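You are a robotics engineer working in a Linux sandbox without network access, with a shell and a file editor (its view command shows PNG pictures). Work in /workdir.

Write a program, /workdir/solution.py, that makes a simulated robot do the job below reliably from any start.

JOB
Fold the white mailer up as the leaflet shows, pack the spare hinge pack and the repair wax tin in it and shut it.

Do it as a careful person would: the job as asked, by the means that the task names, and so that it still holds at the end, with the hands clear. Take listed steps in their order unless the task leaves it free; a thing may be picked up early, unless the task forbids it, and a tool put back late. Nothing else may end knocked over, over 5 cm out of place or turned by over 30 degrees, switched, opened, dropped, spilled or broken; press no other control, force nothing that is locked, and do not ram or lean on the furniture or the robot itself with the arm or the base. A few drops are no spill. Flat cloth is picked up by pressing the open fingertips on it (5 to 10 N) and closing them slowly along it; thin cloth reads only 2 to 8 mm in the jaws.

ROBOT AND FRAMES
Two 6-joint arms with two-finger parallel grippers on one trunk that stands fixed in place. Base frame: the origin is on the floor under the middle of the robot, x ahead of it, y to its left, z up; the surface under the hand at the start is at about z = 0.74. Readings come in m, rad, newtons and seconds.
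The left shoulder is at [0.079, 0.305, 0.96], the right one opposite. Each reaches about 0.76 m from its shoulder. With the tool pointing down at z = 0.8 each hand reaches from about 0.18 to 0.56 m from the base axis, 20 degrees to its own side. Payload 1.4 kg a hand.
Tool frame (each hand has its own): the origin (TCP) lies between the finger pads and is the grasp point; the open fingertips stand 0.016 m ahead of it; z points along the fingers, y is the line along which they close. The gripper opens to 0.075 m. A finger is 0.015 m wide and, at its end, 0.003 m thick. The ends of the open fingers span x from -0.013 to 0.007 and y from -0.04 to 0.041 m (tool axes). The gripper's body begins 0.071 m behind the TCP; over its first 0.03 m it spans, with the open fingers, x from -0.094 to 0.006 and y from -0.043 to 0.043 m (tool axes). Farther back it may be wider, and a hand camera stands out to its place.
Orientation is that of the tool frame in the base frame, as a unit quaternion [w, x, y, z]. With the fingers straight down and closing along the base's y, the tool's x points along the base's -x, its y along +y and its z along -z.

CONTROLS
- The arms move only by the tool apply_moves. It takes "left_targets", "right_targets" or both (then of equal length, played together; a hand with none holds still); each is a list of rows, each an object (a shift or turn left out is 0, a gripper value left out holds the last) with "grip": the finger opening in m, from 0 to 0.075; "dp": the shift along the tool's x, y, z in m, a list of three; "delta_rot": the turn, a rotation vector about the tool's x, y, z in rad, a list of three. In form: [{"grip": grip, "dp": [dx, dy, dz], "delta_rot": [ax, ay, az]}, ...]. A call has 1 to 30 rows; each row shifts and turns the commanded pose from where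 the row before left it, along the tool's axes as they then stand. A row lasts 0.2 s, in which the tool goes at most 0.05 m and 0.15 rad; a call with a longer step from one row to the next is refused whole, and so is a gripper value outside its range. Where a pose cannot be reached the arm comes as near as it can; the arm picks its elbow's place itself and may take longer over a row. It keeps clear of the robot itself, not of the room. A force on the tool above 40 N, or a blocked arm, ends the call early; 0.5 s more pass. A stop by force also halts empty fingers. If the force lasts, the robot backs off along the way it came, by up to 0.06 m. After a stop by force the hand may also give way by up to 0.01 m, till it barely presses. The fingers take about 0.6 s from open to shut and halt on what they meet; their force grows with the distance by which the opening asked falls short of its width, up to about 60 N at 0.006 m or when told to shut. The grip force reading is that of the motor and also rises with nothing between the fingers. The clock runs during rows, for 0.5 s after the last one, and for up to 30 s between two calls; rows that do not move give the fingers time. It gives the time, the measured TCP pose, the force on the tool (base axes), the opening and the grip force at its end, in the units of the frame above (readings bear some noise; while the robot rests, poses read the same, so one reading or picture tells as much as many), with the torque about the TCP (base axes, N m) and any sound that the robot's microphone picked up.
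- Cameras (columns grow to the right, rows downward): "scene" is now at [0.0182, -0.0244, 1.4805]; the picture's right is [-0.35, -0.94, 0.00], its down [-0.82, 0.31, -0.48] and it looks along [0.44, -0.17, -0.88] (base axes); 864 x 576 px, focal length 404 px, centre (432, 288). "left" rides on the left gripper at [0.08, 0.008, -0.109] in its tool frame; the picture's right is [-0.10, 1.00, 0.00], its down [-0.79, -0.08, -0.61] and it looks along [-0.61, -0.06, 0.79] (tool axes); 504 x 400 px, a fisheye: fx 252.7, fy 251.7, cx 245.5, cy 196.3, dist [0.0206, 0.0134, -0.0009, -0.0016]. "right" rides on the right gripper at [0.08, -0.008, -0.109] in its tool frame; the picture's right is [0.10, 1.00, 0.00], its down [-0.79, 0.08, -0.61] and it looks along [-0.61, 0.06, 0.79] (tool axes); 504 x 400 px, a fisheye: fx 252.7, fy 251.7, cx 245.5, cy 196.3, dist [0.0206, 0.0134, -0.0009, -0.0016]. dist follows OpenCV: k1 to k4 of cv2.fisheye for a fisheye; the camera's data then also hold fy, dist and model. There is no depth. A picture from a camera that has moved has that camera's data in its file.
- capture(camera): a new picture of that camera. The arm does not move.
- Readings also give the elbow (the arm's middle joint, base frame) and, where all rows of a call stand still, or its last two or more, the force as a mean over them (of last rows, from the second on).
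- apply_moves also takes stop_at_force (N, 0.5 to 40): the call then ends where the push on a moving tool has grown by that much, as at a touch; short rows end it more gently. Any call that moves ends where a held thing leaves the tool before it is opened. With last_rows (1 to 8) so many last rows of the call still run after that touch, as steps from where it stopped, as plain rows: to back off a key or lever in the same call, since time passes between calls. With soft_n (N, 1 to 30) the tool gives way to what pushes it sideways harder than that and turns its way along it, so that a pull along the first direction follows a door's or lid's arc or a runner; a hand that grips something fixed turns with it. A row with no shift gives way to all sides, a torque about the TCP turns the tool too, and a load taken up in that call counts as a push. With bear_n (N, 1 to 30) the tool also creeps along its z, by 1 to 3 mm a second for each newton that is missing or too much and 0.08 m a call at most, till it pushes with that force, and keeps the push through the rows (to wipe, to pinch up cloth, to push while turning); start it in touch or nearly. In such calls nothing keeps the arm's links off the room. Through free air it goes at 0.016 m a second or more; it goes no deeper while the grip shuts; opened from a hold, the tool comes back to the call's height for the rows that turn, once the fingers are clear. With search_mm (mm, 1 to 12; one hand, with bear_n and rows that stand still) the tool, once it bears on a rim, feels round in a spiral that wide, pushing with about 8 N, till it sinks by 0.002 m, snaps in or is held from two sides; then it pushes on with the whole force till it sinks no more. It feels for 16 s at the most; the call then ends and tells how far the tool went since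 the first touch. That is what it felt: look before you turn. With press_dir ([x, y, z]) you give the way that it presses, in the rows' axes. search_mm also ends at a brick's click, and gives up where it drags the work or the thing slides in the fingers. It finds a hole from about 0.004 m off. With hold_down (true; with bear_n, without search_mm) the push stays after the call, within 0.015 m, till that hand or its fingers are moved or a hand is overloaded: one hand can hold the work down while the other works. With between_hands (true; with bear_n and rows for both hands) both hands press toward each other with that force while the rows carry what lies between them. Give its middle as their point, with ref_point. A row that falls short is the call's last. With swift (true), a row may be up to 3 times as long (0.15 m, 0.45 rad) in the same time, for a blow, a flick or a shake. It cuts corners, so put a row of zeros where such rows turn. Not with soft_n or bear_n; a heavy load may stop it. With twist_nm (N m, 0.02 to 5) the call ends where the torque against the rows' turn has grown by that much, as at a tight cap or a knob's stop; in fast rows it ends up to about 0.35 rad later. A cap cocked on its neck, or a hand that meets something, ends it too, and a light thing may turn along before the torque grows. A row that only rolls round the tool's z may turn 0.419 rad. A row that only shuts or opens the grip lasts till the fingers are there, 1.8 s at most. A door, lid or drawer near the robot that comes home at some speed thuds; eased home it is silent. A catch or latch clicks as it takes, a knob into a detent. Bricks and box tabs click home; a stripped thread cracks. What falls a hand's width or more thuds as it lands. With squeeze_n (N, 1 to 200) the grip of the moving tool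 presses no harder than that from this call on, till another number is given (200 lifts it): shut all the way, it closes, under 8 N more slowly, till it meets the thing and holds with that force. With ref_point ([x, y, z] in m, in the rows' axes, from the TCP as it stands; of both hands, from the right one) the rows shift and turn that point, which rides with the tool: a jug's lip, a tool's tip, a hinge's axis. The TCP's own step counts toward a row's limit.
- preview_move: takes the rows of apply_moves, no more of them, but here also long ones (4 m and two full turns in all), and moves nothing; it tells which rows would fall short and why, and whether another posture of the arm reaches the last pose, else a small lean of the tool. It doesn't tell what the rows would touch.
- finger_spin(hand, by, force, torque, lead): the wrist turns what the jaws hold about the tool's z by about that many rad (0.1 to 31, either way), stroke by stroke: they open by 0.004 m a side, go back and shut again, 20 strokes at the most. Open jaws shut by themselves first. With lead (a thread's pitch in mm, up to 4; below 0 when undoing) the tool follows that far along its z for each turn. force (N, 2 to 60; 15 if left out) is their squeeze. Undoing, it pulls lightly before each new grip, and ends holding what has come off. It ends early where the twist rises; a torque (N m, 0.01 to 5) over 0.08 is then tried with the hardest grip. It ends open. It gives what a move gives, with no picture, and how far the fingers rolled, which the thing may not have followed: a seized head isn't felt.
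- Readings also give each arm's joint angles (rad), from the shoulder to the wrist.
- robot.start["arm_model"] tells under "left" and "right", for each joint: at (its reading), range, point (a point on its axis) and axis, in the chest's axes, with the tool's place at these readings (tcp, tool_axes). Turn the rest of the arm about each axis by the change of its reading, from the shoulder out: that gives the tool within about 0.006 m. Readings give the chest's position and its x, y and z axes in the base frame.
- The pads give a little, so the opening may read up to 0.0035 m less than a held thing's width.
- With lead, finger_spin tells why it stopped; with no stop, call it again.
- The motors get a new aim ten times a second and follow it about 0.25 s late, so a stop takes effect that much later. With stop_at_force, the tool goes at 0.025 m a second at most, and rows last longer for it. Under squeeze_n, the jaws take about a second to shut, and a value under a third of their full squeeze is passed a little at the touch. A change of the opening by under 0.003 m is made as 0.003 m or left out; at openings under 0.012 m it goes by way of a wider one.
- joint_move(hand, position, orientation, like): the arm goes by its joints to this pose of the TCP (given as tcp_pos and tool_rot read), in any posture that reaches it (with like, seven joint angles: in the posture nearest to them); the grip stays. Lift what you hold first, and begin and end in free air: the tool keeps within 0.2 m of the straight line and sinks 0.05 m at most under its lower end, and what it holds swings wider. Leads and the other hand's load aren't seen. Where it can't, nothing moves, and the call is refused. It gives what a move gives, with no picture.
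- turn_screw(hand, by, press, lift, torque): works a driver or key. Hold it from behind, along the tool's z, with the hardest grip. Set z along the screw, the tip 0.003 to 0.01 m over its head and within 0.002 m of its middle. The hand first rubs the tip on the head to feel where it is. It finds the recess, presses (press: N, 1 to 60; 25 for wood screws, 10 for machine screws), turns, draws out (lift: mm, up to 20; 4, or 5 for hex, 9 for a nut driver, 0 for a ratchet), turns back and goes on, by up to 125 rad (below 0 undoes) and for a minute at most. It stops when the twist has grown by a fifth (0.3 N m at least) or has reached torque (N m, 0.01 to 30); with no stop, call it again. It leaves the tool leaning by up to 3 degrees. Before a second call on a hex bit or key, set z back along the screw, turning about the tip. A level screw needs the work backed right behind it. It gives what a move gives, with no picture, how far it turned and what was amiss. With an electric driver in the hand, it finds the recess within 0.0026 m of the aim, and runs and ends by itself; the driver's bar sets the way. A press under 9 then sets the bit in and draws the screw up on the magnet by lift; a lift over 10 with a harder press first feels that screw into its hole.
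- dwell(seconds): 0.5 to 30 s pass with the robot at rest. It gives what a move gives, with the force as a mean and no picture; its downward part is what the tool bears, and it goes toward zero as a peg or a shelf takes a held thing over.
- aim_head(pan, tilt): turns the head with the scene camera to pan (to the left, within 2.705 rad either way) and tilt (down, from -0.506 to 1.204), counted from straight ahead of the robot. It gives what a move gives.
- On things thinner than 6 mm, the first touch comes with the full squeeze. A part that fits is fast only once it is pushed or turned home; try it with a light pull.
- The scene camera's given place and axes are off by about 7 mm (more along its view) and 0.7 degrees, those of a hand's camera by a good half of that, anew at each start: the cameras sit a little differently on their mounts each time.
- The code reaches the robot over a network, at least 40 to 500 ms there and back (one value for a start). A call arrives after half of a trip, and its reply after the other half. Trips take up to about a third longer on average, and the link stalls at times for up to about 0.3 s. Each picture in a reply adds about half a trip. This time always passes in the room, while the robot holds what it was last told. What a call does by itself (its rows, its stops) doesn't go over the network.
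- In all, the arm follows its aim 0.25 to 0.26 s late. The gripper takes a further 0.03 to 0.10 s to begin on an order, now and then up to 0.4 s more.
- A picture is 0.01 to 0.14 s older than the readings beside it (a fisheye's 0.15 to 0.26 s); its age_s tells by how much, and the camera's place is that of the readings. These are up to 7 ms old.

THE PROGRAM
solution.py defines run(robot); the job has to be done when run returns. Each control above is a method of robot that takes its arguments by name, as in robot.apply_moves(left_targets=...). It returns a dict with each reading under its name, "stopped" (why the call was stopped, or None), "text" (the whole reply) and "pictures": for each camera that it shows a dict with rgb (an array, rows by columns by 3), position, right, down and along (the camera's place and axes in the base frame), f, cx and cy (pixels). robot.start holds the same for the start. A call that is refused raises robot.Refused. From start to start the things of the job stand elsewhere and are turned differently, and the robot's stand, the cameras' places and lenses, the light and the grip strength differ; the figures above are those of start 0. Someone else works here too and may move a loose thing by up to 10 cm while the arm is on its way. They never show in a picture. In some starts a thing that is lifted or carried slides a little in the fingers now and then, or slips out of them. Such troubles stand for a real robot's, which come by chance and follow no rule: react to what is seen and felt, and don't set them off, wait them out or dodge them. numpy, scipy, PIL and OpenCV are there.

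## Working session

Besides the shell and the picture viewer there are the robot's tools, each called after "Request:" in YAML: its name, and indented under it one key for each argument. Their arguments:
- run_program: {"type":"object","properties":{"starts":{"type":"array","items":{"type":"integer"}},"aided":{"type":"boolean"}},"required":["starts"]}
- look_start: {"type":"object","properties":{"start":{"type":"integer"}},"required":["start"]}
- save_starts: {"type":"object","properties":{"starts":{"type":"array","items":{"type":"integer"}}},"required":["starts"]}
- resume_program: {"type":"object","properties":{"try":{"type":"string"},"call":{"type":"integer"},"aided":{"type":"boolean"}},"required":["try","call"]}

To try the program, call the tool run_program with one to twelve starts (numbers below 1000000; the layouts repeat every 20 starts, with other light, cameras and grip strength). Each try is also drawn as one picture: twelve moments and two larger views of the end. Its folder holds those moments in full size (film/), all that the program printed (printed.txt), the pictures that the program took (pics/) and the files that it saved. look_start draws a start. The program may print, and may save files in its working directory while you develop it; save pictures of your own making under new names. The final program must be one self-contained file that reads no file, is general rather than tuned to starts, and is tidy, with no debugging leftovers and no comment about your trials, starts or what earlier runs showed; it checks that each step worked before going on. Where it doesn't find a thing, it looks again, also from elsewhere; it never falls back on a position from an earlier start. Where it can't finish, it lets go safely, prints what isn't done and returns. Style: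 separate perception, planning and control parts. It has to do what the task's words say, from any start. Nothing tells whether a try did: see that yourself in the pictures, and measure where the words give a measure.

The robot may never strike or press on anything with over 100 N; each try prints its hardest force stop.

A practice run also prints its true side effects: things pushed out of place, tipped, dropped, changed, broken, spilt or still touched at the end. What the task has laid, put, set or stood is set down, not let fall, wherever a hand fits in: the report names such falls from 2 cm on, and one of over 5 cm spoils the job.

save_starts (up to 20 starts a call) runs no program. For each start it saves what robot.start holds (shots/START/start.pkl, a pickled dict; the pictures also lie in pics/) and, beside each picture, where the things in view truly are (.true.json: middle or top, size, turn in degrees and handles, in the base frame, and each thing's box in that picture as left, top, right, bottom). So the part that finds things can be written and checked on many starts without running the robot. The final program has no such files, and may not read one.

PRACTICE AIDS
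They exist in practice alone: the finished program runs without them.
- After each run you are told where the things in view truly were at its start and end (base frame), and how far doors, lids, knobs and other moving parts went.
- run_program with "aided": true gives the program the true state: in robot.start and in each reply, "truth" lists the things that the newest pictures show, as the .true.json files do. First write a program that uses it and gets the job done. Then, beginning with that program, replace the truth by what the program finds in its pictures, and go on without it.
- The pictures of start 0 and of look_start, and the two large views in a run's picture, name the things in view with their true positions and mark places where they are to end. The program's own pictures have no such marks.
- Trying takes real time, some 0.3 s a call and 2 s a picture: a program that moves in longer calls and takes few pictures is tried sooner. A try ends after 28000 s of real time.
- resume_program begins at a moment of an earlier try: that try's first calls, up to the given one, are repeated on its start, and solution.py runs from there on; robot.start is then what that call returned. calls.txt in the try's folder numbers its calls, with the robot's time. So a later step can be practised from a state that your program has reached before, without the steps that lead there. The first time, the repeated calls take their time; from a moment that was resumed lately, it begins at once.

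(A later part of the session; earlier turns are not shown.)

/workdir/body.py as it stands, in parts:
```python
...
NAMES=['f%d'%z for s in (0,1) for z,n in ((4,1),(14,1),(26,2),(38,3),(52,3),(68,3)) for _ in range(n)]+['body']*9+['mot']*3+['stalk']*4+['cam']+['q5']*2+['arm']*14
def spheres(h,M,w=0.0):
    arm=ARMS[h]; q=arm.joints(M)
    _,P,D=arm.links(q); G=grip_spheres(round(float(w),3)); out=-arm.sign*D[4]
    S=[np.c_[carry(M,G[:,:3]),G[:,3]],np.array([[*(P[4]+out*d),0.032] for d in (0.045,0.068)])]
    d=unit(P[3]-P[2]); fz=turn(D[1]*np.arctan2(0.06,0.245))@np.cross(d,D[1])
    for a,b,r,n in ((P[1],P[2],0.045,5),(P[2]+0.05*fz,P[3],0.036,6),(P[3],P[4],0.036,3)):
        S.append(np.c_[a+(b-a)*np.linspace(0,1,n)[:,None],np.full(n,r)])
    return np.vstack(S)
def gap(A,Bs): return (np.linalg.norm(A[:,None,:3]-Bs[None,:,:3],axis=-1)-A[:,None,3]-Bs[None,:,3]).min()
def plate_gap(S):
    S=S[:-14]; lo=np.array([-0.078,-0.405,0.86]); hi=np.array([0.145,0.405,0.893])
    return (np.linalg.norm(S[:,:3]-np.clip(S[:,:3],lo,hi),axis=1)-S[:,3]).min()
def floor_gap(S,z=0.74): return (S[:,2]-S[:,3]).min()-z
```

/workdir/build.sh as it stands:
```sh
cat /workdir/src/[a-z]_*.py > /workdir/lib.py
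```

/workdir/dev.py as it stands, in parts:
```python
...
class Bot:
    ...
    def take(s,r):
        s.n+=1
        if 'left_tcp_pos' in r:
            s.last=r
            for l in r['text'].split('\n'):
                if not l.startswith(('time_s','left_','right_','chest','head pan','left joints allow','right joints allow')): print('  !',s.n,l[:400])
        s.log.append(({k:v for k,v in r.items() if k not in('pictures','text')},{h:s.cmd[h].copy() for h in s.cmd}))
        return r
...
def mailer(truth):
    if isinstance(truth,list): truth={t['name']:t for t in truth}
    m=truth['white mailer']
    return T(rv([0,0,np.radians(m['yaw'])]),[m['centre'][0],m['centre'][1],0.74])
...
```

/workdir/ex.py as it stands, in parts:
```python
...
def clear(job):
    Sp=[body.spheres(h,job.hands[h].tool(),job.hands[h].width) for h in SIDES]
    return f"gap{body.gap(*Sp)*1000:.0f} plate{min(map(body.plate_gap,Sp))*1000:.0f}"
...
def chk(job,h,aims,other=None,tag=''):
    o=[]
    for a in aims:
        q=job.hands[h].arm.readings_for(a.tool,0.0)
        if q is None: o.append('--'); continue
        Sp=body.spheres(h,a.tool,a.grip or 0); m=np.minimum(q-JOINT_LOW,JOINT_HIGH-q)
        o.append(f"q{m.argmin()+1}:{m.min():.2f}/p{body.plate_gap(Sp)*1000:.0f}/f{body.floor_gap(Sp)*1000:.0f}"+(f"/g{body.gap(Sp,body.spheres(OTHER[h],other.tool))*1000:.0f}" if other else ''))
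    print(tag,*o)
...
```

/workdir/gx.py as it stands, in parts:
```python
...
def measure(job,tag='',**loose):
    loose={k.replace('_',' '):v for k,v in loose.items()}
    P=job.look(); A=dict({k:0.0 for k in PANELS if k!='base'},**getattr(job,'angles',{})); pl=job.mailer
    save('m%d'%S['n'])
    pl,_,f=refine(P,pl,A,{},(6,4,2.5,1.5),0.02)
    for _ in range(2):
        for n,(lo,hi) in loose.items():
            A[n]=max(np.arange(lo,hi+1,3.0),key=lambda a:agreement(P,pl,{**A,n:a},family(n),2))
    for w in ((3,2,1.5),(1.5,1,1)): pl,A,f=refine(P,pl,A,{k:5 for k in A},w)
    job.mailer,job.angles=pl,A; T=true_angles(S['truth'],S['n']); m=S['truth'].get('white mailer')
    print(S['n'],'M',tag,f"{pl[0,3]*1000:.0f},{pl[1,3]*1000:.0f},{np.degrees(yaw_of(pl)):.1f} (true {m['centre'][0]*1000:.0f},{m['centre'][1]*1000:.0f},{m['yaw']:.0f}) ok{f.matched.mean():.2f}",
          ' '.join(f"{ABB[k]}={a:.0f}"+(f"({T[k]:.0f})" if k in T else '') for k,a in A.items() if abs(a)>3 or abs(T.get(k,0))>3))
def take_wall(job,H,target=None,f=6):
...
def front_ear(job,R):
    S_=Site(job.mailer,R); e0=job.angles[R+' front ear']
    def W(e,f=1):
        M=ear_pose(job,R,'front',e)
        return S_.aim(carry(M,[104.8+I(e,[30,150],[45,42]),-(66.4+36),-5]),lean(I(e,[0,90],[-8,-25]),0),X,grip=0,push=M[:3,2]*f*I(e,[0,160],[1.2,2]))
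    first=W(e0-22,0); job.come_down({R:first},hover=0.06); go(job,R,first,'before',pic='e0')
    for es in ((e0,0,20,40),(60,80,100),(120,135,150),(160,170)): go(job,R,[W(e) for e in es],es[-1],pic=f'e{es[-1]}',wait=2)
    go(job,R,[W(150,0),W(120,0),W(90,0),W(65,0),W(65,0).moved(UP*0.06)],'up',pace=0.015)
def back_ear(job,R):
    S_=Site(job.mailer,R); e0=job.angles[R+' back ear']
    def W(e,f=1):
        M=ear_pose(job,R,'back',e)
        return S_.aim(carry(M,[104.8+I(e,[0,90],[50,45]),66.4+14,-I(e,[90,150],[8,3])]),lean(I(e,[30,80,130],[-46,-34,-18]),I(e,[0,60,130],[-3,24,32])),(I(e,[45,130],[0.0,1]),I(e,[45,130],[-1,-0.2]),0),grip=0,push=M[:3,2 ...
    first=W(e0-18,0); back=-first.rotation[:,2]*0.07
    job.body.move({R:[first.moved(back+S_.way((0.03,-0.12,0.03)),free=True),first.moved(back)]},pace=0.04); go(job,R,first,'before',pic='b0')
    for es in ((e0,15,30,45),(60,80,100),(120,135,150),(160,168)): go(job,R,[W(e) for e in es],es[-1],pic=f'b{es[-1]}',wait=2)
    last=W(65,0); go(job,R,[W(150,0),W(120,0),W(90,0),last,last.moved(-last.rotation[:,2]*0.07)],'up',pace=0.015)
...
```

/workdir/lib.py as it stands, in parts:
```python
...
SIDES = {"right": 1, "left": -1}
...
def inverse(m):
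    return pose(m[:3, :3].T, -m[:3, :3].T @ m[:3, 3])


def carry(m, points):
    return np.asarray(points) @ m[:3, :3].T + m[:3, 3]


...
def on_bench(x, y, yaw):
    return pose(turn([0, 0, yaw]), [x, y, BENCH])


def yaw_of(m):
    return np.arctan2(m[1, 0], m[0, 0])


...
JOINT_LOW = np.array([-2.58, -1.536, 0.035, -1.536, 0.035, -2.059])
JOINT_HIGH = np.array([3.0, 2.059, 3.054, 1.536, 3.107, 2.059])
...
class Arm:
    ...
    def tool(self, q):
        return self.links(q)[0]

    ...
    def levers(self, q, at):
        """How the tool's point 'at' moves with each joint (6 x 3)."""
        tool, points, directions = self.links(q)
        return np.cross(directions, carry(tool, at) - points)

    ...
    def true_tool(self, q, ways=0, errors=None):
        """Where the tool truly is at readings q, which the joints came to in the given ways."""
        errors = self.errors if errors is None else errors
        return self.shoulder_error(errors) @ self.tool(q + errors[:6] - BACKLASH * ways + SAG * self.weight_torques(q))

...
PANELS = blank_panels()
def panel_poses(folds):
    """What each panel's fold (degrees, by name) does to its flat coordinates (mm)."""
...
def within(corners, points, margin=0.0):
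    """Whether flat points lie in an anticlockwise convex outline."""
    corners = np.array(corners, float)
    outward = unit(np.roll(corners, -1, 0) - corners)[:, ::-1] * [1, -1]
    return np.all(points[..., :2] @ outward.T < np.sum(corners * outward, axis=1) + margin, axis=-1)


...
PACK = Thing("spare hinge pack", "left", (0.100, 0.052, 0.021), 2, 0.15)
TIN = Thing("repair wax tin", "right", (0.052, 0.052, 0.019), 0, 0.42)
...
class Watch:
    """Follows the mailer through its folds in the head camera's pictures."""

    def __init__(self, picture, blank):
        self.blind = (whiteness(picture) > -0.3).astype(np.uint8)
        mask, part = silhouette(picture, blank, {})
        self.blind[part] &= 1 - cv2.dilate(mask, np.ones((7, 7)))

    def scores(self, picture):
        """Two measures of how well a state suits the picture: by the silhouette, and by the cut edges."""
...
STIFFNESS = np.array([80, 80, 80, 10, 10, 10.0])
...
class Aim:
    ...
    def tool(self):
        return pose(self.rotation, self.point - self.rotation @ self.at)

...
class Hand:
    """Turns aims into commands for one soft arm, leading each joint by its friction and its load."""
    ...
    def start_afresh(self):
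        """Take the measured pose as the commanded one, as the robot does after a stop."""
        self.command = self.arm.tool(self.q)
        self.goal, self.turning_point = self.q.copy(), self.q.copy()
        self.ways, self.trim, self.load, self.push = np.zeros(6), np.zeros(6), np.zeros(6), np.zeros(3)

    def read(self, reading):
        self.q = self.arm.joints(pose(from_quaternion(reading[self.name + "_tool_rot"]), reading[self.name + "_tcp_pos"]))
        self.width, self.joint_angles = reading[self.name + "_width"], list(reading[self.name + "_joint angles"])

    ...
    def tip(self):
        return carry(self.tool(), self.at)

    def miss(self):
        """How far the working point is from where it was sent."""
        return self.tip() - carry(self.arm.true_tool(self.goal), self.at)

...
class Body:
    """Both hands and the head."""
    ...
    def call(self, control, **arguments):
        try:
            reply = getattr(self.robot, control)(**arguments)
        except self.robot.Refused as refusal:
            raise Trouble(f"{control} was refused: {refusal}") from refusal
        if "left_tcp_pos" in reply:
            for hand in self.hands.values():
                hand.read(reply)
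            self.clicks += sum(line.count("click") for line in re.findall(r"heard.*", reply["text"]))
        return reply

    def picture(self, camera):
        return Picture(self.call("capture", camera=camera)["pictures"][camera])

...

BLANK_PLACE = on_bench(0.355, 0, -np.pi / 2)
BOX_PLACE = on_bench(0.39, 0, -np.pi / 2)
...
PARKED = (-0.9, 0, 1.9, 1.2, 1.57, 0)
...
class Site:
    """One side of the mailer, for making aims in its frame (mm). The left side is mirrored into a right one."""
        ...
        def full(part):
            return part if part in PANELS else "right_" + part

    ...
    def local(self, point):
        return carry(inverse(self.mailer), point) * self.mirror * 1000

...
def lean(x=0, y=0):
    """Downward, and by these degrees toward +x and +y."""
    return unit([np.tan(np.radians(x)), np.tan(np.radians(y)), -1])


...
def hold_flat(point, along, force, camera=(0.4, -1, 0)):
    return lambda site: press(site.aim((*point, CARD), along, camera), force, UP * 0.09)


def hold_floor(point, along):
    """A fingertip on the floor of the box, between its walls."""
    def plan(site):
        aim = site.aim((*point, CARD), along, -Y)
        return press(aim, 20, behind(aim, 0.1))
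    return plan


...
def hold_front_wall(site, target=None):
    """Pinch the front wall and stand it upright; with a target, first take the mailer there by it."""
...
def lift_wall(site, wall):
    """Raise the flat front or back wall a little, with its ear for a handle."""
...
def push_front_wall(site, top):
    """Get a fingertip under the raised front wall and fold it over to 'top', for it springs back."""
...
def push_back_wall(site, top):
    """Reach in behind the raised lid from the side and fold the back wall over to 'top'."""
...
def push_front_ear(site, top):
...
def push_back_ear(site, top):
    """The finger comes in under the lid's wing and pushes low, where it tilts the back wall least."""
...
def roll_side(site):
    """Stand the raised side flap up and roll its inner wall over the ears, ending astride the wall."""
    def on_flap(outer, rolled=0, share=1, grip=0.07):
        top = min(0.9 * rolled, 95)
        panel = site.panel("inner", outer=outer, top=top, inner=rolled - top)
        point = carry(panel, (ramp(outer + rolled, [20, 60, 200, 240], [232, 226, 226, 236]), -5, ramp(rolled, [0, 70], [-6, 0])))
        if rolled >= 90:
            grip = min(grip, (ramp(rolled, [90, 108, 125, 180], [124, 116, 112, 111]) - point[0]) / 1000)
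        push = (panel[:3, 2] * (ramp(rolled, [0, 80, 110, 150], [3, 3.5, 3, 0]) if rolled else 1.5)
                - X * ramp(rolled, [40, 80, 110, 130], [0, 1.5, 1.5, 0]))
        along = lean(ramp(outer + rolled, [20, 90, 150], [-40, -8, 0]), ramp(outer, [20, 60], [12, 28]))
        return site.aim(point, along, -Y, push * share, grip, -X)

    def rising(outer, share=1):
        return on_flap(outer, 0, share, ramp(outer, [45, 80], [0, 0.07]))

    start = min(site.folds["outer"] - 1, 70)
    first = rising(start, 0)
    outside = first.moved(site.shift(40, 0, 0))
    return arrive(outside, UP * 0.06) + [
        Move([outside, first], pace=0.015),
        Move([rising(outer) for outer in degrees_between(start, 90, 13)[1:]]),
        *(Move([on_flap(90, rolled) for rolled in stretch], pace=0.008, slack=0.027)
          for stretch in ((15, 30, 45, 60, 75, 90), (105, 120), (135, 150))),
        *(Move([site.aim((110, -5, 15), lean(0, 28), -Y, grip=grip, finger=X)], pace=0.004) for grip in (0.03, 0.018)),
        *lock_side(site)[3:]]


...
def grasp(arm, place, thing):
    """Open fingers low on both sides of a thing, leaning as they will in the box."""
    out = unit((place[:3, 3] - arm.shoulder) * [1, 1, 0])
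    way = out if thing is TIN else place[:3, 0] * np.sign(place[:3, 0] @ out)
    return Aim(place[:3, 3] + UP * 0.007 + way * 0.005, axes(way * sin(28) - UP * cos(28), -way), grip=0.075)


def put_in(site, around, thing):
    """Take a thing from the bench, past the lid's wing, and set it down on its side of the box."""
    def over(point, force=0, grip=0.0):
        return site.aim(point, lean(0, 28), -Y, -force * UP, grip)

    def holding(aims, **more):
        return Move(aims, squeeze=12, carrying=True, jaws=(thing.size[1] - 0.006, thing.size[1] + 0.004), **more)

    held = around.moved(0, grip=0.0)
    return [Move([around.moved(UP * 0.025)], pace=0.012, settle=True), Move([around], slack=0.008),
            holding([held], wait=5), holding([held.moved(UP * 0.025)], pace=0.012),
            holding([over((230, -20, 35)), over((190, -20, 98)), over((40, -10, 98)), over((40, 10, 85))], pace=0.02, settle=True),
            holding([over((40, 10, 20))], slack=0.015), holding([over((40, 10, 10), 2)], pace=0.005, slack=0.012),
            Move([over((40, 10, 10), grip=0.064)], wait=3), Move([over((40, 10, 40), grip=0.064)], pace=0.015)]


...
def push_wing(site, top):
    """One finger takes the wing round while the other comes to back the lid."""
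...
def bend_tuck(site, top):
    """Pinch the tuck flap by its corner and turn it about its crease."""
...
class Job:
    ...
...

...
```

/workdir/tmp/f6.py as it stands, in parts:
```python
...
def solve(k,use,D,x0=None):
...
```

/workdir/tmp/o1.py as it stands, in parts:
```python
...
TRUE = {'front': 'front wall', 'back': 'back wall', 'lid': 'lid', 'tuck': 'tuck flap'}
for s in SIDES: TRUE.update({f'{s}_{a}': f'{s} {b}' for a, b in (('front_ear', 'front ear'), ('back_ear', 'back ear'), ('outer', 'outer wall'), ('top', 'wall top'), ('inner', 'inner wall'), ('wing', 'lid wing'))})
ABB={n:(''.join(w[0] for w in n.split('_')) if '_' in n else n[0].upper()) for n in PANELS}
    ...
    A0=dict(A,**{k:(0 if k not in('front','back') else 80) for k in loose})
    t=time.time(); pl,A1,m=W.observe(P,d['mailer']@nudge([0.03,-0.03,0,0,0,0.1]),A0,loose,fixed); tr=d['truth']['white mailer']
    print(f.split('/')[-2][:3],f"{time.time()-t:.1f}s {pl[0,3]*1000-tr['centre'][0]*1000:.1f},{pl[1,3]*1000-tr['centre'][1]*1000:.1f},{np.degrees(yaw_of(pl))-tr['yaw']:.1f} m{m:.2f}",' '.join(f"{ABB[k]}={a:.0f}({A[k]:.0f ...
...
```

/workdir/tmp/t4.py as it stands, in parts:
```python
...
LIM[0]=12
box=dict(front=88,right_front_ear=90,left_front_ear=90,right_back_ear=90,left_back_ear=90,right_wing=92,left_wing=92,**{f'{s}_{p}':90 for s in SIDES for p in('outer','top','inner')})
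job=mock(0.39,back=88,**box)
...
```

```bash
        self.folds = {name: 0.0 for name, panel in PANELS.items() if panel.parent}
        self.locked = []

    # Coming and going

    def go(self, posture_angles, *names):
        self.body.move({name: posture(self.hands[name].arm, posture_angles, None) for name in names}, pace=0.045)

    def park(self, *names):
        self.go(PARKED, *names)
        for name in names:
            self.body.anchor(name)

    def back_off(self, name):
        """Let a hand relax, first sideways and then upward, let go, and draw it back along its fingers."""
        hand = self.hands[name]
        here = Aim(hand.tip(), hand.arm.true_tool(hand.goal)[:3, :3], hand.at)
        grip = min(hand.width + 0.016, 0.075) if hand.width > hand.grip + 0.001 else None
        for distance in (0.08, 0.05, 0.02):
            away = here.moved(behind(here, distance))
            if hand.arm.readings_for(away.tool) is not None:
                break
        self.body.move({name: [here.moved(0, push=hand.push * UP), here, here.moved(0, grip=grip), away]}, pace=0.015, squeeze_n=200)

    def retire(self, name, *postures):
        """Bring a hand from its work to its parking place."""
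        for step in (lambda: self.back_off(name), *(lambda q=q: self.go(q, name) for q in postures)):
            try:
                step()
            except Trouble as trouble:
                print(f"on the way back, {trouble}")
        self.park(name)

    def site(self, side):
        return Site(self.mailer, side, self.folds)

    def work(self, side, plan, hold=None):
        """One hand follows a plan while the other holds the mailer; then both leave. Tells whether it ran through."""
        plans, busy = [(OTHER[side], hold)] * (hold is not None) + [(side, plan)], []
        try:
            for name, make in plans:
                moves = make(self.site(name))
                busy.insert(0, name)
                self.go(READY, name)
                self.body.play(name, moves)
            return True
        except Trouble as trouble:
            print(trouble)
            return False
        finally:
            for name in busy:
                self.retire(name, READY)

    # Looking

    def look(self):
        picture = self.body.picture("scene")
        if self.head is not None:
            picture.place = self.head
        return picture

    def look_from(self, name):
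        hand, picture = self.hands[name], self.body.picture(name)
        picture.place = hand.tool() @ inverse(hand.arm.tool(hand.q)) @ picture.place @ nudge(hand.arm.errors[12:])
        return picture

    def find_blank(self):
        for _ in range(2):
            found = locate_blank(self.look())
            if found:
                self.mailer = found[0]
                return found[1]
            self.park(*SIDES)
        raise Trouble("the flat mailer isn't in sight")

    def survey(self):
        """Use the flat blank as a gauge for the head camera and for both arms."""
        for _ in range(3):
            self.head = self.find_blank()
            blank, good = self.mailer, True
            for name, hand in self.hands.items():
                views = []
                for q in LOOKOUTS:
                    self.body.move({name: posture(hand.arm, q)}, pace=0.045, wait=2)
                    views.append(HandView(self.body.picture(name), hand.q, hand.ways))
                self.park(name)
                good &= calibrate_arm(hand.arm, views, blank) >= 5
            self.find_blank()
            if good and np.abs(difference(blank, self.mailer)).max() < 0.004:
                return
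        raise Trouble("the arms could not be gauged against the flat mailer")

    def find(self, thing):
        for _ in range(2):
            found = find_thing(self.look(), thing)
            if found is not None:
                return found
            self.park(*SIDES)
        raise Trouble(f"the {thing.name} isn't in sight")

    def observe(self, **changed):
        """See where the mailer is and how it is folded. 'changed' gives folds as (least, expected, most)."""
        folds = {**self.folds, **{name: guess for name, (_, guess, _) in changed.items()}}
        loose = {name: (low, high) for name, (low, _, high) in changed.items()}
        self.mailer, self.folds, matched = self.watch.observe(self.look(), self.mailer, folds, loose, self.locked)
        return matched

    # Making room

    def slide(self, name, start, end, force):
        """Press a fingertip on something and draw it over the bench."""
        hand, way = self.hands[name], unit(end - start)
        first, last = (from_above(hand.arm, point) for point in (start, end))
        if first is None or last is None:
            raise Trouble(f"{np.round(start, 3)} is out of reach")
        pull = force * (0.6 * way - UP)
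        self.body.play(name, press(first, force, UP * 0.04) + [Move([first.moved(0, push=pull), last.moved(0, push=pull)], pace=0.012)])
        for _ in range(2):
            short = np.clip((end - hand.tip()) @ way, 0, 0.02)
            if short > 0.003:
                last = last.moved(way * short, push=pull)
                self.body.move({name: last}, pace=0.012, wait=1)
        self.retire(name)

    def swing_blank(self, angle):
        name, aims = plan_swing({name: hand.arm for name, hand in self.hands.items()}, self.mailer, angle)
        back = unit(aims[-2].point - aims[-1].point) * 0.008
        self.body.play(name, arrive(aims[0], UP * 0.04) + [Move([aims[0].moved(0, push=-2 * UP)] + aims[1:], pace=0.012),
                                                           Move([aims[-1].moved(back, push=np.zeros(3))], wait=0)])
        self.retire(name)

    def set_aside(self, thing):
        """Slide a thing out of the blank's way, to where its hand can take it later."""
        spot = np.array([0.41, -0.43 * SIDES[thing.hand], BENCH])
        for _ in range(4):
            place = self.find(thing)[:3, 3]
            if np.abs(place - spot).max() < 0.035:
                return
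            self.slide(thing.hand, place + UP * thing.size[2], spot + UP * thing.size[2], 5)
        raise Trouble(f"the {thing.name} could not be moved aside")

    def square_blank(self):
        """Slide and turn the flat blank until it lies before the robot with its lid pointing away."""
        for _ in range(30):
            self.find_blank()
            middle, angle = carry(self.mailer, BLANK_MIDDLE), wrap(yaw_of(BLANK_PLACE) - yaw_of(self.mailer))
            straight = abs(angle) < 0.05
            spot = carry(BLANK_PLACE, BLANK_MIDDLE) if abs(angle) < 0.3 else TURNING_SPOT
            if np.linalg.norm(middle - spot) > (0.009 if straight else 0.022):
                self.slide("right" if middle[1] < 0 else "left", middle + UP * CARD / 1000, spot + UP * CARD / 1000, 14)
            elif not straight:
                self.swing_blank(angle)
            else:
                return
        raise Trouble("the flat mailer could not be brought into place")

    def prepare(self):
        self.body.call("aim_head", pan=0, tilt=1.1)
        self.park(*SIDES)
        self.survey()
        first = self.mailer
        for thing in (PACK, TIN):
            self.set_aside(thing)
        self.square_blank()
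        if np.linalg.norm(carry(first, BLANK_MIDDLE) - carry(self.mailer, BLANK_MIDDLE)) > 0.1:
            self.survey()
        self.watch = Watch(self.look(), self.mailer)
        self.observe()

    # Folding

    def keep_in_place(self, target):
        """Take the mailer by its front wall to the target if it stands off it."""
        for _ in range(3):
            off = difference(target, self.mailer)
            if np.linalg.norm(off[:2]) < 0.012 and abs(off[5]) < 0.08:
                return
            self.work("left", lambda site: hold_front_wall(site, target))
            self.observe(front=(60, 88, 105))
        raise Trouble("the mailer could not be brought into place")

    def stand_wall(self, wall):
        ear = f"right_{wall}_ear"
        lifted, least = {"front": (20, 14), "back": (23, 16)}[wall]
        lift_hold = {"front": hold_flat((40, 25), lean(-25, 0), 20), "back": hold_flat((35, 5), lean(-25, 15), 18)}[wall]
        push_hold = {"front": hold_flat((92, 16), lean(-35, 0), 25), "back": hold_flat((195, 20), lean(-25, 0), 25, -Y)}[wall]
        push = {"front": push_front_wall, "back": push_back_wall}[wall]
        top = 153
        for _ in range(8):
            angle = self.folds[wall]
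            if angle > 83:
                return
            if angle < least:
                self.work("right", lambda site: lift_wall(site, wall), lift_hold)
                self.observe(**{wall: (0, lifted, 60), ear: (-10, 10, 80)})
            elif self.folds[ear] > 22:
                self.work("right", lambda site: flatten_ear(site, wall, angle, self.folds[ear]), lift_hold)
                self.observe(**{wall: (0, angle, 90), ear: (-30, 10, 80)})
            else:
                self.work("right", lambda site: push(site, top), push_hold)
                self.observe(**{wall: (0, 86, 110)}, **{f"{side}_{wall}_ear": (-70, -15, 30) for side in SIDES})
                top = min(top + 5 * (self.folds[wall] > 70), 163)
        raise Trouble(f"the {wall} wall doesn't stand")

    def fold_ear(self, side, wall):
        ear, push = f"{side}_{wall}_ear", {"front": push_front_ear, "back": push_back_ear}[wall]
        for top in (168, 172, 176):
            self.keep_in_place(BOX_PLACE)
            self.work(side, lambda site: push(site, top), hold_front_wall)
            self.observe(back=(60, self.folds["back"], 100), **{ear: (-45, 93, 125)})
            if self.folds[ear] > 80:
                return
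        raise Trouble(f"the {side} {wall} ear doesn't stay in")

    def straighten_back(self):
        for _ in range(2):
            if self.folds["back"] < 83:
                self.work("right", lambda site: push_back_wall(site, 93), hold_floor((45, 0), lean(-10, 26)))
                self.observe(back=(60, 86, 100))

    def fold_side(self, side):
        outer, top, inner = (f"{side}_{part}" for part in ("outer", "top", "inner"))
        hold, clicks = hold_floor((45, 0), lean(-10, 26)), self.body.clicks
        for _ in range(7):
            if self.folds[outer] > 80:
                break
            self.keep_in_place(BOX_PLACE)
            self.straighten_back()
            if self.folds[outer] < 9:
                self.work(side, lift_side, hold)
                self.observe(**{outer: (0, 14, 45)})
            else:
                self.work(side, roll_side, hold)
                self.observe(**{outer: (0, 90, 90), top: (0, 84, 90), inner: (0, 96, 105)})
        else:
            raise Trouble(f"the {side} side doesn't stay rolled")
        self.folds.update({name: 90.0 for name in (outer, top, inner, f"{side}_front_ear", f"{side}_back_ear")})
        self.locked += [outer, top, inner, f"{side}_front_ear", f"{side}_back_ear"]
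        for _ in range(3):
            self.work(side, seat_side)
            self.observe()
            if self.body.clicks - clicks >= 2:
                return
            self.work(side, lock_side)
        raise Trouble(f"the {side} side's tabs didn't click home")

    # Packing

    def in_box(self, thing):
        place = find_thing(self.look(), thing, BENCH + CARD / 1000, self.mailer[:3, 3])
        return place is not None and np.all(np.abs(self.site("right").local(place[:3, 3])[:2]) < (85, 50))

    def pack(self, thing):
        name = thing.hand
        for _ in range(4):
            self.keep_in_place(BOX_PLACE)
            place = self.find(thing)
            try:
                for _ in range(3):
                    around = grasp(self.hands[name].arm, place, thing)
                    self.body.move({name: around.moved(UP * 0.05, free=True)}, pace=0.04, wait=2)
                    before, place = place, find_thing(self.look_from(name), thing, near=place[:3, 3])
                    if place is None:
                        raise Trouble(f"the {thing.name} is no longer under the hand")
                    if np.linalg.norm(place[:3, 3] - before[:3, 3]) < 0.012:
                        self.body.play(name, put_in(self.site(name), grasp(self.hands[name].arm, before, thing), thing))
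                        break
            except Trouble as trouble:
                print(trouble)
            self.retire(name, READY)
            self.observe()
            if self.in_box(thing):
                return
        raise Trouble(f"the {thing.name} isn't in the mailer")

    # Shutting

    def fold_wing(self, side):
        wing = side + "_wing"
        for top in (170, 174, 177):
            if self.folds[wing] > 86:
                return
            self.keep_in_place(BOX_PLACE)
            self.work(side, lambda site: push_wing(site, top), hold_floor((0, -15), lean(-14, 24)))
            self.observe(**{wing: (-10, 93, 125)})
        if self.folds[wing] <= 86:
            raise Trouble(f"the lid's {side} wing doesn't stay in")

    def fold_tuck(self):
        for top in (85, 85, 92):
            self.keep_in_place(BOX_PLACE)
            self.work("right", lambda site: bend_tuck(site, top), hold_side_wall)
            self.observe(tuck=(-10, 45, 80))
            if self.folds["tuck"] > 35:
                return
        raise Trouble("the tuck flap doesn't stay bent")

    def shut(self):
        for side in ("left", "right"):
            self.fold_wing(side)
        self.fold_tuck()
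        self.keep_in_place(BOX_PLACE)
        self.work("right", shut_lid, hold_side_wall)
        self.observe(lid=(0, 91, 96), tuck=(30, 98, 110))
        if self.folds["lid"] < 86:
            raise Trouble("the lid isn't shut")

    def stages(self):
        yield "laying the blank out", self.prepare
        yield "standing the front wall up", lambda: self.stand_wall("front")
        yield "standing the back wall up", lambda: (self.keep_in_place(BLANK_PLACE), self.stand_wall("back"))
        for side in SIDES:
            for wall in ("back", "front"):
                yield f"folding the {side} {wall} ear in", lambda: self.fold_ear(side, wall)
        for side in SIDES:
            yield f"rolling the {side} side", lambda: self.fold_side(side)
        for thing in (PACK, TIN):
            yield f"packing the {thing.name}", lambda: self.pack(thing)
        yield "shutting the lid", self.shut


def run(robot):
    job = Job(robot)
    for name, stage in job.stages():
        try:
            stage()
        except Trouble as trouble:
            print(f"Not done, from {name} on: {trouble}")
            return
    print("The mailer is folded, packed and shut.")
E
sh build.sh; python -c "import lib"; grep -n "hand\b\|^spare\|^repair\|in box\|grip" runs/055_start11/printed.txt | cut -c1-150; grep -n "heard" runs/05*/printed.txt runs/06*/printed.txt | head; cat last.sh; cat dry.py | head -30
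```

```text
1:spare hinge pack [0.421 0.431] 56.309932708740234 [0.416, 0.424, 0.75] -124.0
2:hand (array([0.423, 0.435]), np.float64(56.309932708740234))
4:grip 0.0514 13.3
10:in box [-34.935  -3.956  13.   ] 178.0 0
11:repair wax tin [ 0.404 -0.441] -45.0 [0.403, -0.443, 0.749] -94.0
12:hand (array([ 0.409, -0.438]), np.float64(-45.0))
14:grip 0.05 12.0
20:in box [40.706  6.926 12.   ] -77.0 0
runs/054_start11/printed.txt:16:  ! 476 heard: click, click
runs/058_start11/printed.txt:5:  ! 505 heard: click, click
runs/059_start11/printed.txt:6:  ! 503 heard: click, click
runs/059_start11/printed.txt:10:  ! 514 heard: click, click
runs/060_start11/printed.txt:4:  ! 499 heard: click, click
runs/060_start11/printed.txt:8:  ! 514 heard: click, click
ls -d /workdir/runs/*/ | sort | tail -${1:-1} | sed 's,/$,,'
"""dry run of solution.py on a perfect mock robot: dry.py START"""
import sys, os, json, io, contextlib, importlib.util; sys.path.insert(0,'/workdir')
from dev import *
class Mock:
    class Refused(Exception): pass
    def __init__(s,n):
        s.start=pickle.load(open(f'/workdir/shots/{n}/start.pkl','rb')); s.start['truth']=json.load(open(f'/workdir/shots/{n}/pics/000_scene.true.json'))['things']
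        s.M={h:T(q2R(s.start[h+'_tool_rot']),s.start[h+'_tcp_pos']) for h in ('left','right')}; s.g={h:0.075 for h in s.M}; s.trace=[]
    def rep(s):
        r=dict(s.start); r['text']='time_s: 0'
        for h,M in s.M.items(): r[h+'_tcp_pos']=M[:3,3].tolist(); r[h+'_tool_rot']=R2q(M[:3,:3]); r[h+'_width']=s.g[h]
        return r
    def apply_moves(s,left_targets=None,right_targets=None,**k):
        for h,rows in (('left',left_targets),('right',right_targets)):
            for r in rows or []:
                s.M[h]=s.M[h]@T(rv(r.get('delta_rot',[0,0,0])),r.get('dp',[0,0,0])); s.g[h]=r.get('grip',s.g[h])
        return s.rep()
    def __getattr__(s,n): return lambda **k: s.rep()
if __name__=='__main__':
    sp=importlib.util.spec_from_file_location('sol','/workdir/solution.py'); m=importlib.util.module_from_spec(sp); sp.loader.exec_module(m)
    os.chdir('/workdir/tmp'); f=io.StringIO()
    with contextlib.redirect_stdout(f): m.run(Mock(int(sys.argv[1])))
    print('\n'.join(f.getvalue().strip().split('\n')[-int(sys.argv[2]) if len(sys.argv)>2 else -5:]))
```

```bash
cd /workdir && mv mock.py ex.py fx.py gx.py px.py hx.py old/ && cat > mock.py <<'E'
"""offline dry run of the stages: prints clearances of every move"""
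import sys, traceback, lib, body
from lib import *
ABB={n:(''.join(w[0] for w in n.split('_')) if '_' in n else n[0].upper()) for n in PANELS}; ABB['base']='O'
def poly_dist(P,corners):
    c=np.array(corners,float); d=np.roll(c,-1,0)-c
    t=np.clip(((P[:,None,:2]-c)*d).sum(-1)/(d*d).sum(-1),0,1)
    e=np.where(within(c,P),0,np.linalg.norm(P[:,None,:2]-c-t[...,None]*d,axis=-1).min(1))
    return np.hypot(e,np.maximum(np.abs(P[:,2]-1.5)-1.5,0))
def pgaps(mailer,Sp,ang,lim=12):
    P=carry(inverse(mailer),Sp[:,:3])*1000; o={}
    for n,M in panel_poses(ang).items():
        d=poly_dist(carry(inverse(M),P),PANELS[n].corners)-Sp[:,3]*1000
        if d.min()<lim: o[ABB[n]]=(int(round(d.min())),int(d.argmin()))
    return o
REC={h:[] for h in SIDES}; IGN=set(); LIM=[10]; J=[None]; ROWS=[0]
_lead=Hand.lead
def lead(self,q):
    REC[self.name].append((self.arm.true_tool(q),self.grip,q)); return _lead(self,q)
TAG=['']
def send(self,steps,**k):
    job=J[0]; n=max(map(len,REC.values())); worst={}; ROWS[0]+=n
    def note(k,v,what=''):
        if k not in worst or v<worst[k][0]: worst[k]=(v,what)
    for i in range(n):
        Sp={h:body.spheres(h,*(REC[h][min(i,len(REC[h])-1)][:2] if REC[h] else (hand.tool(),hand.grip))) for h,hand in self.hands.items()}
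        note('hands',body.gap(*Sp.values())*1000-5)
        for h in steps:
            q=REC[h][min(i,len(REC[h])-1)][2]; m=np.minimum(q-JOINT_LOW,JOINT_HIGH-q); note(h[0]+'q',m.min()*100+5,f'q{m.argmin()+1}')
            note(h[0]+'plate',body.plate_gap(Sp[h])*1000-15); note(h[0]+'floor',body.floor_gap(Sp[h][Sp[h][:,3]>.0075])*1000+5)
            for p,(d,j) in pgaps(job.mailer,Sp[h],job.folds,LIM[0]).items():
                if p not in IGN and (d<-3 or body.NAMES[j] not in('f4','f14','f26')) and not(p=='O' and d>-5): note(h[0]+':'+p,d,body.NAMES[j]+f'@{i}/{n}')
    off={'hands':5,'rplate':15,'lplate':15,'rfloor':-5,'lfloor':-5,'rq':-5,'lq':-5}
    f=traceback.extract_stack(); where=[x.name for x in f if x.name in('go','back_off','play','pack')]
    out=' '.join(f'{k}={v+off.get(k,0):.0f}{w and "("+w+")"}' for k,(v,w) in worst.items() if v<LIM[0])
    if out: print('   ',where[-1] if where[-1]!='play' else TAG[0],'|',out)
    for h in steps: REC[h].clear(); self.hands[h].q=self.hands[h].goal.copy(); self.hands[h].width=self.hands[h].grip
_play=Body.play
def play(self,name,moves):
    for i,m in enumerate(moves):
        TAG[0]=f'm{i}'; _play(self,name,[replace(m,jaws=(-1,1))])
def mock(place=BLANK_PLACE,**folds):
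    Hand.lead=lead; Body.send=send; Body.settle=Body.anchor=lambda *a,**k:None; Body.play=play; Hand.take_up_load=lambda *a:None
    class R:
        start={f'{h}_{k}':v for h,s in SIDES.items() for k,v in (('tool_rot',[0,0,1,0]),('tcp_pos',[.3,-.3*s,.95]),('width',0),('joint angles',[]))}
    job=Job(R); J[0]=job; job.mailer=place; job.folds.update(folds)
    for hand in job.hands.values(): hand.q=np.array(PARKED); hand.start_afresh()
    return job
def sides(*names): return {f'{s}_{p}':90 for s in names for p in('outer','top','inner','front_ear','back_ear')}
def trial(title,side,plan,hold,ignore,place=BOX_PLACE,after={},**folds):
    job=mock(place,**folds); IGN.clear(); IGN.update(ignore.split()); print(title); ROWS[0]=0
    ret=job.retire
    def retire(*a): job.folds.update(after); IGN.clear(); ret(*a)
    job.retire=retire
    job.work(side,plan,hold)
E
cat > tmp/t5.py <<'E'
import sys; sys.path.insert(0,'/workdir')
from mock import *
B=BLANK_PLACE
trial('lift front','right',lambda s:lift_wall(s,'front'),hold_flat((40,25),lean(-25,0),20),'rfe F',B,after=dict(front=20))
trial('push front','right',lambda s:push_front_wall(s,155),hold_flat((92,16),lean(-35,0),25),'F',B,front=20,after=dict(front=88))
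W=dict(front=88,right_front_ear=-22,left_front_ear=-25)
trial('lift back','right',lambda s:lift_wall(s,'back'),hold_flat((35,5),lean(-25,15),18),'rbe B',B,after=dict(back=23),**W)
trial('push back','right',lambda s:push_back_wall(s,155),hold_flat((195,20),lean(-25,0),25,-Y),'L B rw',B,back=23,after=dict(back=84),**W)
W['back']=82
trial('shift','left',lambda s:hold_front_wall(s,BOX_PLACE),None,'F',B,**W)
trial('back ear','right',lambda s:push_back_ear(s,170),hold_front_wall,'rbe F',after=dict(right_back_ear=93,back=72),**W)
W['right_back_ear']=93; W['back']=72
trial('front ear','right',lambda s:push_front_ear(s,170),hold_front_wall,'rfe F',after=dict(right_front_ear=93),**W)
W.update({f'{s}_{w}_ear':93 for s in SIDES for w in('front','back')})
H=hold_floor((45,0),lean(-10,26))
trial('straighten','right',lambda s:push_back_wall(s,93),H,'L B rw',after=dict(back=85),**W)
W['back']=85
trial('lift side','right',lift_side,H,'ri',after=dict(right_outer=13),**W)
trial('roll side','right',roll_side,H,'ri ro rt rfe rbe',right_outer=13,after=sides('right'),**W)
W.update(sides('right','left'),back=88)
trial('seat','right',seat_side,None,'rt',**W)
trial('lock','right',lock_side,None,'rt ri ro',**W)
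for th in (PACK,TIN):
  trial('pack',th.hand,lambda s:put_in(s,grasp(J[0].hands[th.hand].arm,on_bench(.41,-.43*SIDES[th.hand],1.0),th),th),None,'',**W)
trial('wing','left',lambda s:push_wing(s,170),hold_floor((0,-15),lean(-14,24)),'lw',after=dict(left_wing=93),**W)
W.update(left_wing=93,right_wing=93)
trial('tuck','right',lambda s:bend_tuck(s,85),hold_side_wall,'T',after=dict(tuck=45),**W)
trial('shut','right',shut_lid,hold_side_wall,'T L lw rw',tuck=45,after=dict(lid=91,tuck=98),**W)
E
python tmp/t5.py
```

```text
lift front
    m7 | rplate=14
    m8 | rplate=14
    m9 | rplate=14
push front
lift back
push back
shift
back ear
    back_off | l:F=-6(f26@0/10)
front ear
    back_off | l:F=-6(f26@0/10)
straighten
lift side
roll side
    back_off | r:ro=7(f38@0/9) r:rt=8(f38@3/9) r:ri=7(f38@0/9)
seat
lock
    m3 | r:rfe=-5(f38@1/2) r:rbe=5(f38@1/2)
    m4 | r:rfe=-5(f38@0/5) r:rbe=3(f38@3/5)
    m5 | r:rfe=-5(f38@0/5) r:rbe=3(f38@0/5)
    m6 | r:rfe=2(f38@0/2) r:rbe=7(f38@0/2)
    back_off | r:rfe=9(f38@0/9) r:ro=8(f38@0/9) r:rt=8(f38@0/9) r:ri=6(f38@0/9)
pack
    m7 | l:lt=5(f68@3/4) l:li=4(f68@3/4)
pack
    m7 | r:rt=5(f68@3/4) r:ri=4(f68@3/4)
wing
    m0 | lq=5(q4)
    m3 | l:L=-1(f38@3/6)
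    m4 | l:L=-1(f38@0/4)
    m5 | l:L=-1(f38@0/9)
tuck
shut
    m0 | rq=5(q4)
    back_off | r:L=-4(f4@0/9)
```

```bash
cd /workdir && sed -i 's/BLANK_PLACE = on_bench(0.355/BLANK_PLACE = on_bench(0.365/' src/f_planning.py && sed -i 's/over((40, /over((38, /g; s/grip=0.064/grip=0.063/g' src/f_plans.py && sh build.sh && python tmp/t5.py | head -8 && cat > hx.py <<'E'
"""dev harness: truth, logs, checkpoints"""
import pickle, sys, traceback, time, os
import lib
from lib import *
np.set_printoptions(precision=3,suppress=True,linewidth=220)
S=dict(n=0,truth={},job=None,stage=0,film=False,t=0)
TRUE={'front':'front wall','back':'back wall','lid':'lid','tuck':'tuck flap'}
for s in SIDES: TRUE.update({f'{s}_{a}':f'{s} {b}' for a,b in (('front_ear','front ear'),('back_ear','back ear'),('outer','outer wall'),('top','wall top'),('inner','inner wall'),('wing','lid wing'))})
ABB={n:(''.join(w[0] for w in n.split('_')) if '_' in n else n[0].upper()) for n in PANELS}
def tr(*a):
    with open('trace.txt','a') as f: print(*a,file=f)
def say(*a): print(*a); tr(*a)
_call=Body.call
def call(self,control,**kw):
    try: r=_call(self,control,**kw)
    finally: S['n']+=1
    if control=='capture':
        S['truth'].update({t['name'].replace('white mailer ',''):dict(t,n=S['n']) for t in r.get('truth',[])}); S['shot']=r['pictures'][kw['camera']]
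    if 'left_tcp_pos' in r:
        S['last']=r; S['t']=r.get('time_s',0)
        for l in r['text'].split('\n'):
            if l.strip() and not l.startswith(('time_s','left_','right_','chest','head pan','left joints allow','right joints allow')): say('  !',S['n'],l[:200])
    return r
Body.call=call
def save(name,**more):
    j=S['job']; pickle.dump(dict(S['shot'],truth=dict(S['truth']),n=S['n'],head=j.head,mailer=j.mailer,folds=dict(j.folds),**more),open(name+'.pkl','wb'))
def fresh(): return {k:S['truth'][v]['now'] for k,v in TRUE.items() if v in S['truth'] and S['truth'][v]['n']>=S['n']-1}
def where():
    m=S['truth'].get('white mailer')
    return f"@{m['centre'][0]*1000:.0f},{m['centre'][1]*1000:.0f},{m['centre'][2]*1000:.0f},{m['yaw']:.0f}"+(f" tilt{m['tilt']}" if m.get('tilt') else '') if m else ''
_observe=Job.observe
def observe(self,**changed):
    before=dict(self.folds); place=self.mailer; t=time.process_time(); r=_observe(self,**changed); T=fresh()
    save('o%04d'%S['n'],before=before,place=place,changed=changed,locked=list(self.locked),blind=np.packbits(self.watch.blind))
    show=[k for k,a in self.folds.items() if k in changed or abs(a-T.get(k,a))>4 or abs(a-before[k])>3]
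    m=S['truth'].get('white mailer'); p=self.mailer
    say(f"   see {p[0,3]*1000:.0f},{p[1,3]*1000:.0f},{np.degrees(yaw_of(p)):.0f}"+(f"({(p[0,3]-m['centre'][0])*1000:.0f},{(p[1,3]-m['centre'][1])*1000:.0f},{np.degrees(yaw_of(p))-m['yaw']:.0f})" if m else ''),f'm{r*100:.0f}',
        ' '.join(f"{ABB[k]}{self.folds[k]:.0f}"+(f"({T[k]:.0f})" if k in T and abs(T[k]-self.folds[k])>1.5 else '' if k in T else '?') for k in show))
    return r
Job.observe=observe
def name_of(plan):
    if plan.__name__!='<lambda>': return plan.__name__
    names=list(plan.__code__.co_names)+[c.cell_contents.__name__ if callable(c.cell_contents) else str(c.cell_contents) for c in plan.__closure__ or () if callable(c.cell_contents) or isinstance(c.cell_contents,(str,int))]
    return ' '.join(names)
def ckpt(job):
    r=job.body.robot; job.body.robot=None; pickle.dump((job,S['n'],S['truth'],S['stage']),open(f"ck{S['n']}.pkl",'wb')); job.body.robot=r
_work=Job.work
def work(self,side,plan,*a,**k):
    ckpt(self); say(S['n'],side[0],name_of(plan)); return _work(self,side,plan,*a,**k)
Job.work=work
_pack=Job.pack
def pack(self,thing):
    ckpt(self); say(S['n'],'pack',thing.hand)
    try: _pack(self,thing)
    finally:
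        t=S['truth'].get(thing.name)
        if t: say('   at',np.round(Site(self.mailer).local(np.array(t['centre']))),t['yaw'],t.get('tilt'))
Job.pack=pack
def state(job,h):
    hand=job.hands[h]; R=job.mailer[:3,:3].T; i=lambda v:','.join(str(int(round(x))) for x in v); site=Site(job.mailer,h)
    J=hand.arm.levers(hand.goal,hand.at); load=np.linalg.solve(J.T@(J/STIFFNESS[:,None]),J.T@hand.load)
    return f"{h[0]}[{i(site.local(hand.tip()))}] m[{i(R@hand.miss()*1000*site.mirror)}] P[{i(R@(hand.push+load)*site.mirror)}] F[{i(R@S['last'][h+'_wrist_force']*site.mirror)}] w{hand.width*1000:.1f}"
def snap(job):
    if not S['film']: return ''
    job.body.picture('scene'); save('f%04d'%S['n']); return ' '.join(f'{ABB[k]}{a:.0f}' for k,a in fresh().items() if abs(a-job.folds[k])>2.5)+' '+where()
_play=Body.play
def play(self,name,moves):
    for i,m in enumerate(moves):
        try: _play(self,name,[m])
        finally:
            if S['job'].mailer is not None and not m.aims[0].effort: tr('     ',S['n'],f'm{i}',state(S['job'],name),snap(S['job']) if S['job'].watch else '')
Body.play=play
_labour=Body.labour
def labour(self,name,aim):
    _labour(self,name,aim); tr('       ',S['n'],state(S['job'],name),snap(S['job']))
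Body.labour=labour
def load(robot,run,n):
    job,S['n'],S['truth'],S['stage']=pickle.load(open(f'/workdir/runs/{run}/ck{n}.pkl','rb')); job.body.robot=robot; S['job']=job; return job
def new(robot):
    S['job']=Job(robot); return S['job']
def stages(job,first=None,last=99):
    first=S['stage'] if first is None else first
    for i,(name,stage) in enumerate(job.stages()):
        if first<=i<=last: S['stage']=i; stage()
    say('END',S['n'],f"t{S['t']:.0f}",' '.join(f'{ABB[k]}{a:.0f}' for k,a in fresh().items()),where())
def guard(f):
    def run(robot):
        try: f(robot)
        except Trouble as e: say('TROUBLE',S['n'],e)
        except Exception: traceback.print_exc(file=sys.stdout)
        print(' '*3000)
    return run
E
cat > solution.py <<'E'
import sys; sys.path.insert(0,'/workdir')
from hx import *
@guard
def run(robot):
    stages(new(robot))
E
cp solution.py full.py
```

```text
lift front
    m7 | rplate=24
    m8 | rplate=24
    m9 | rplate=24
push front
lift back
push back
shift
```

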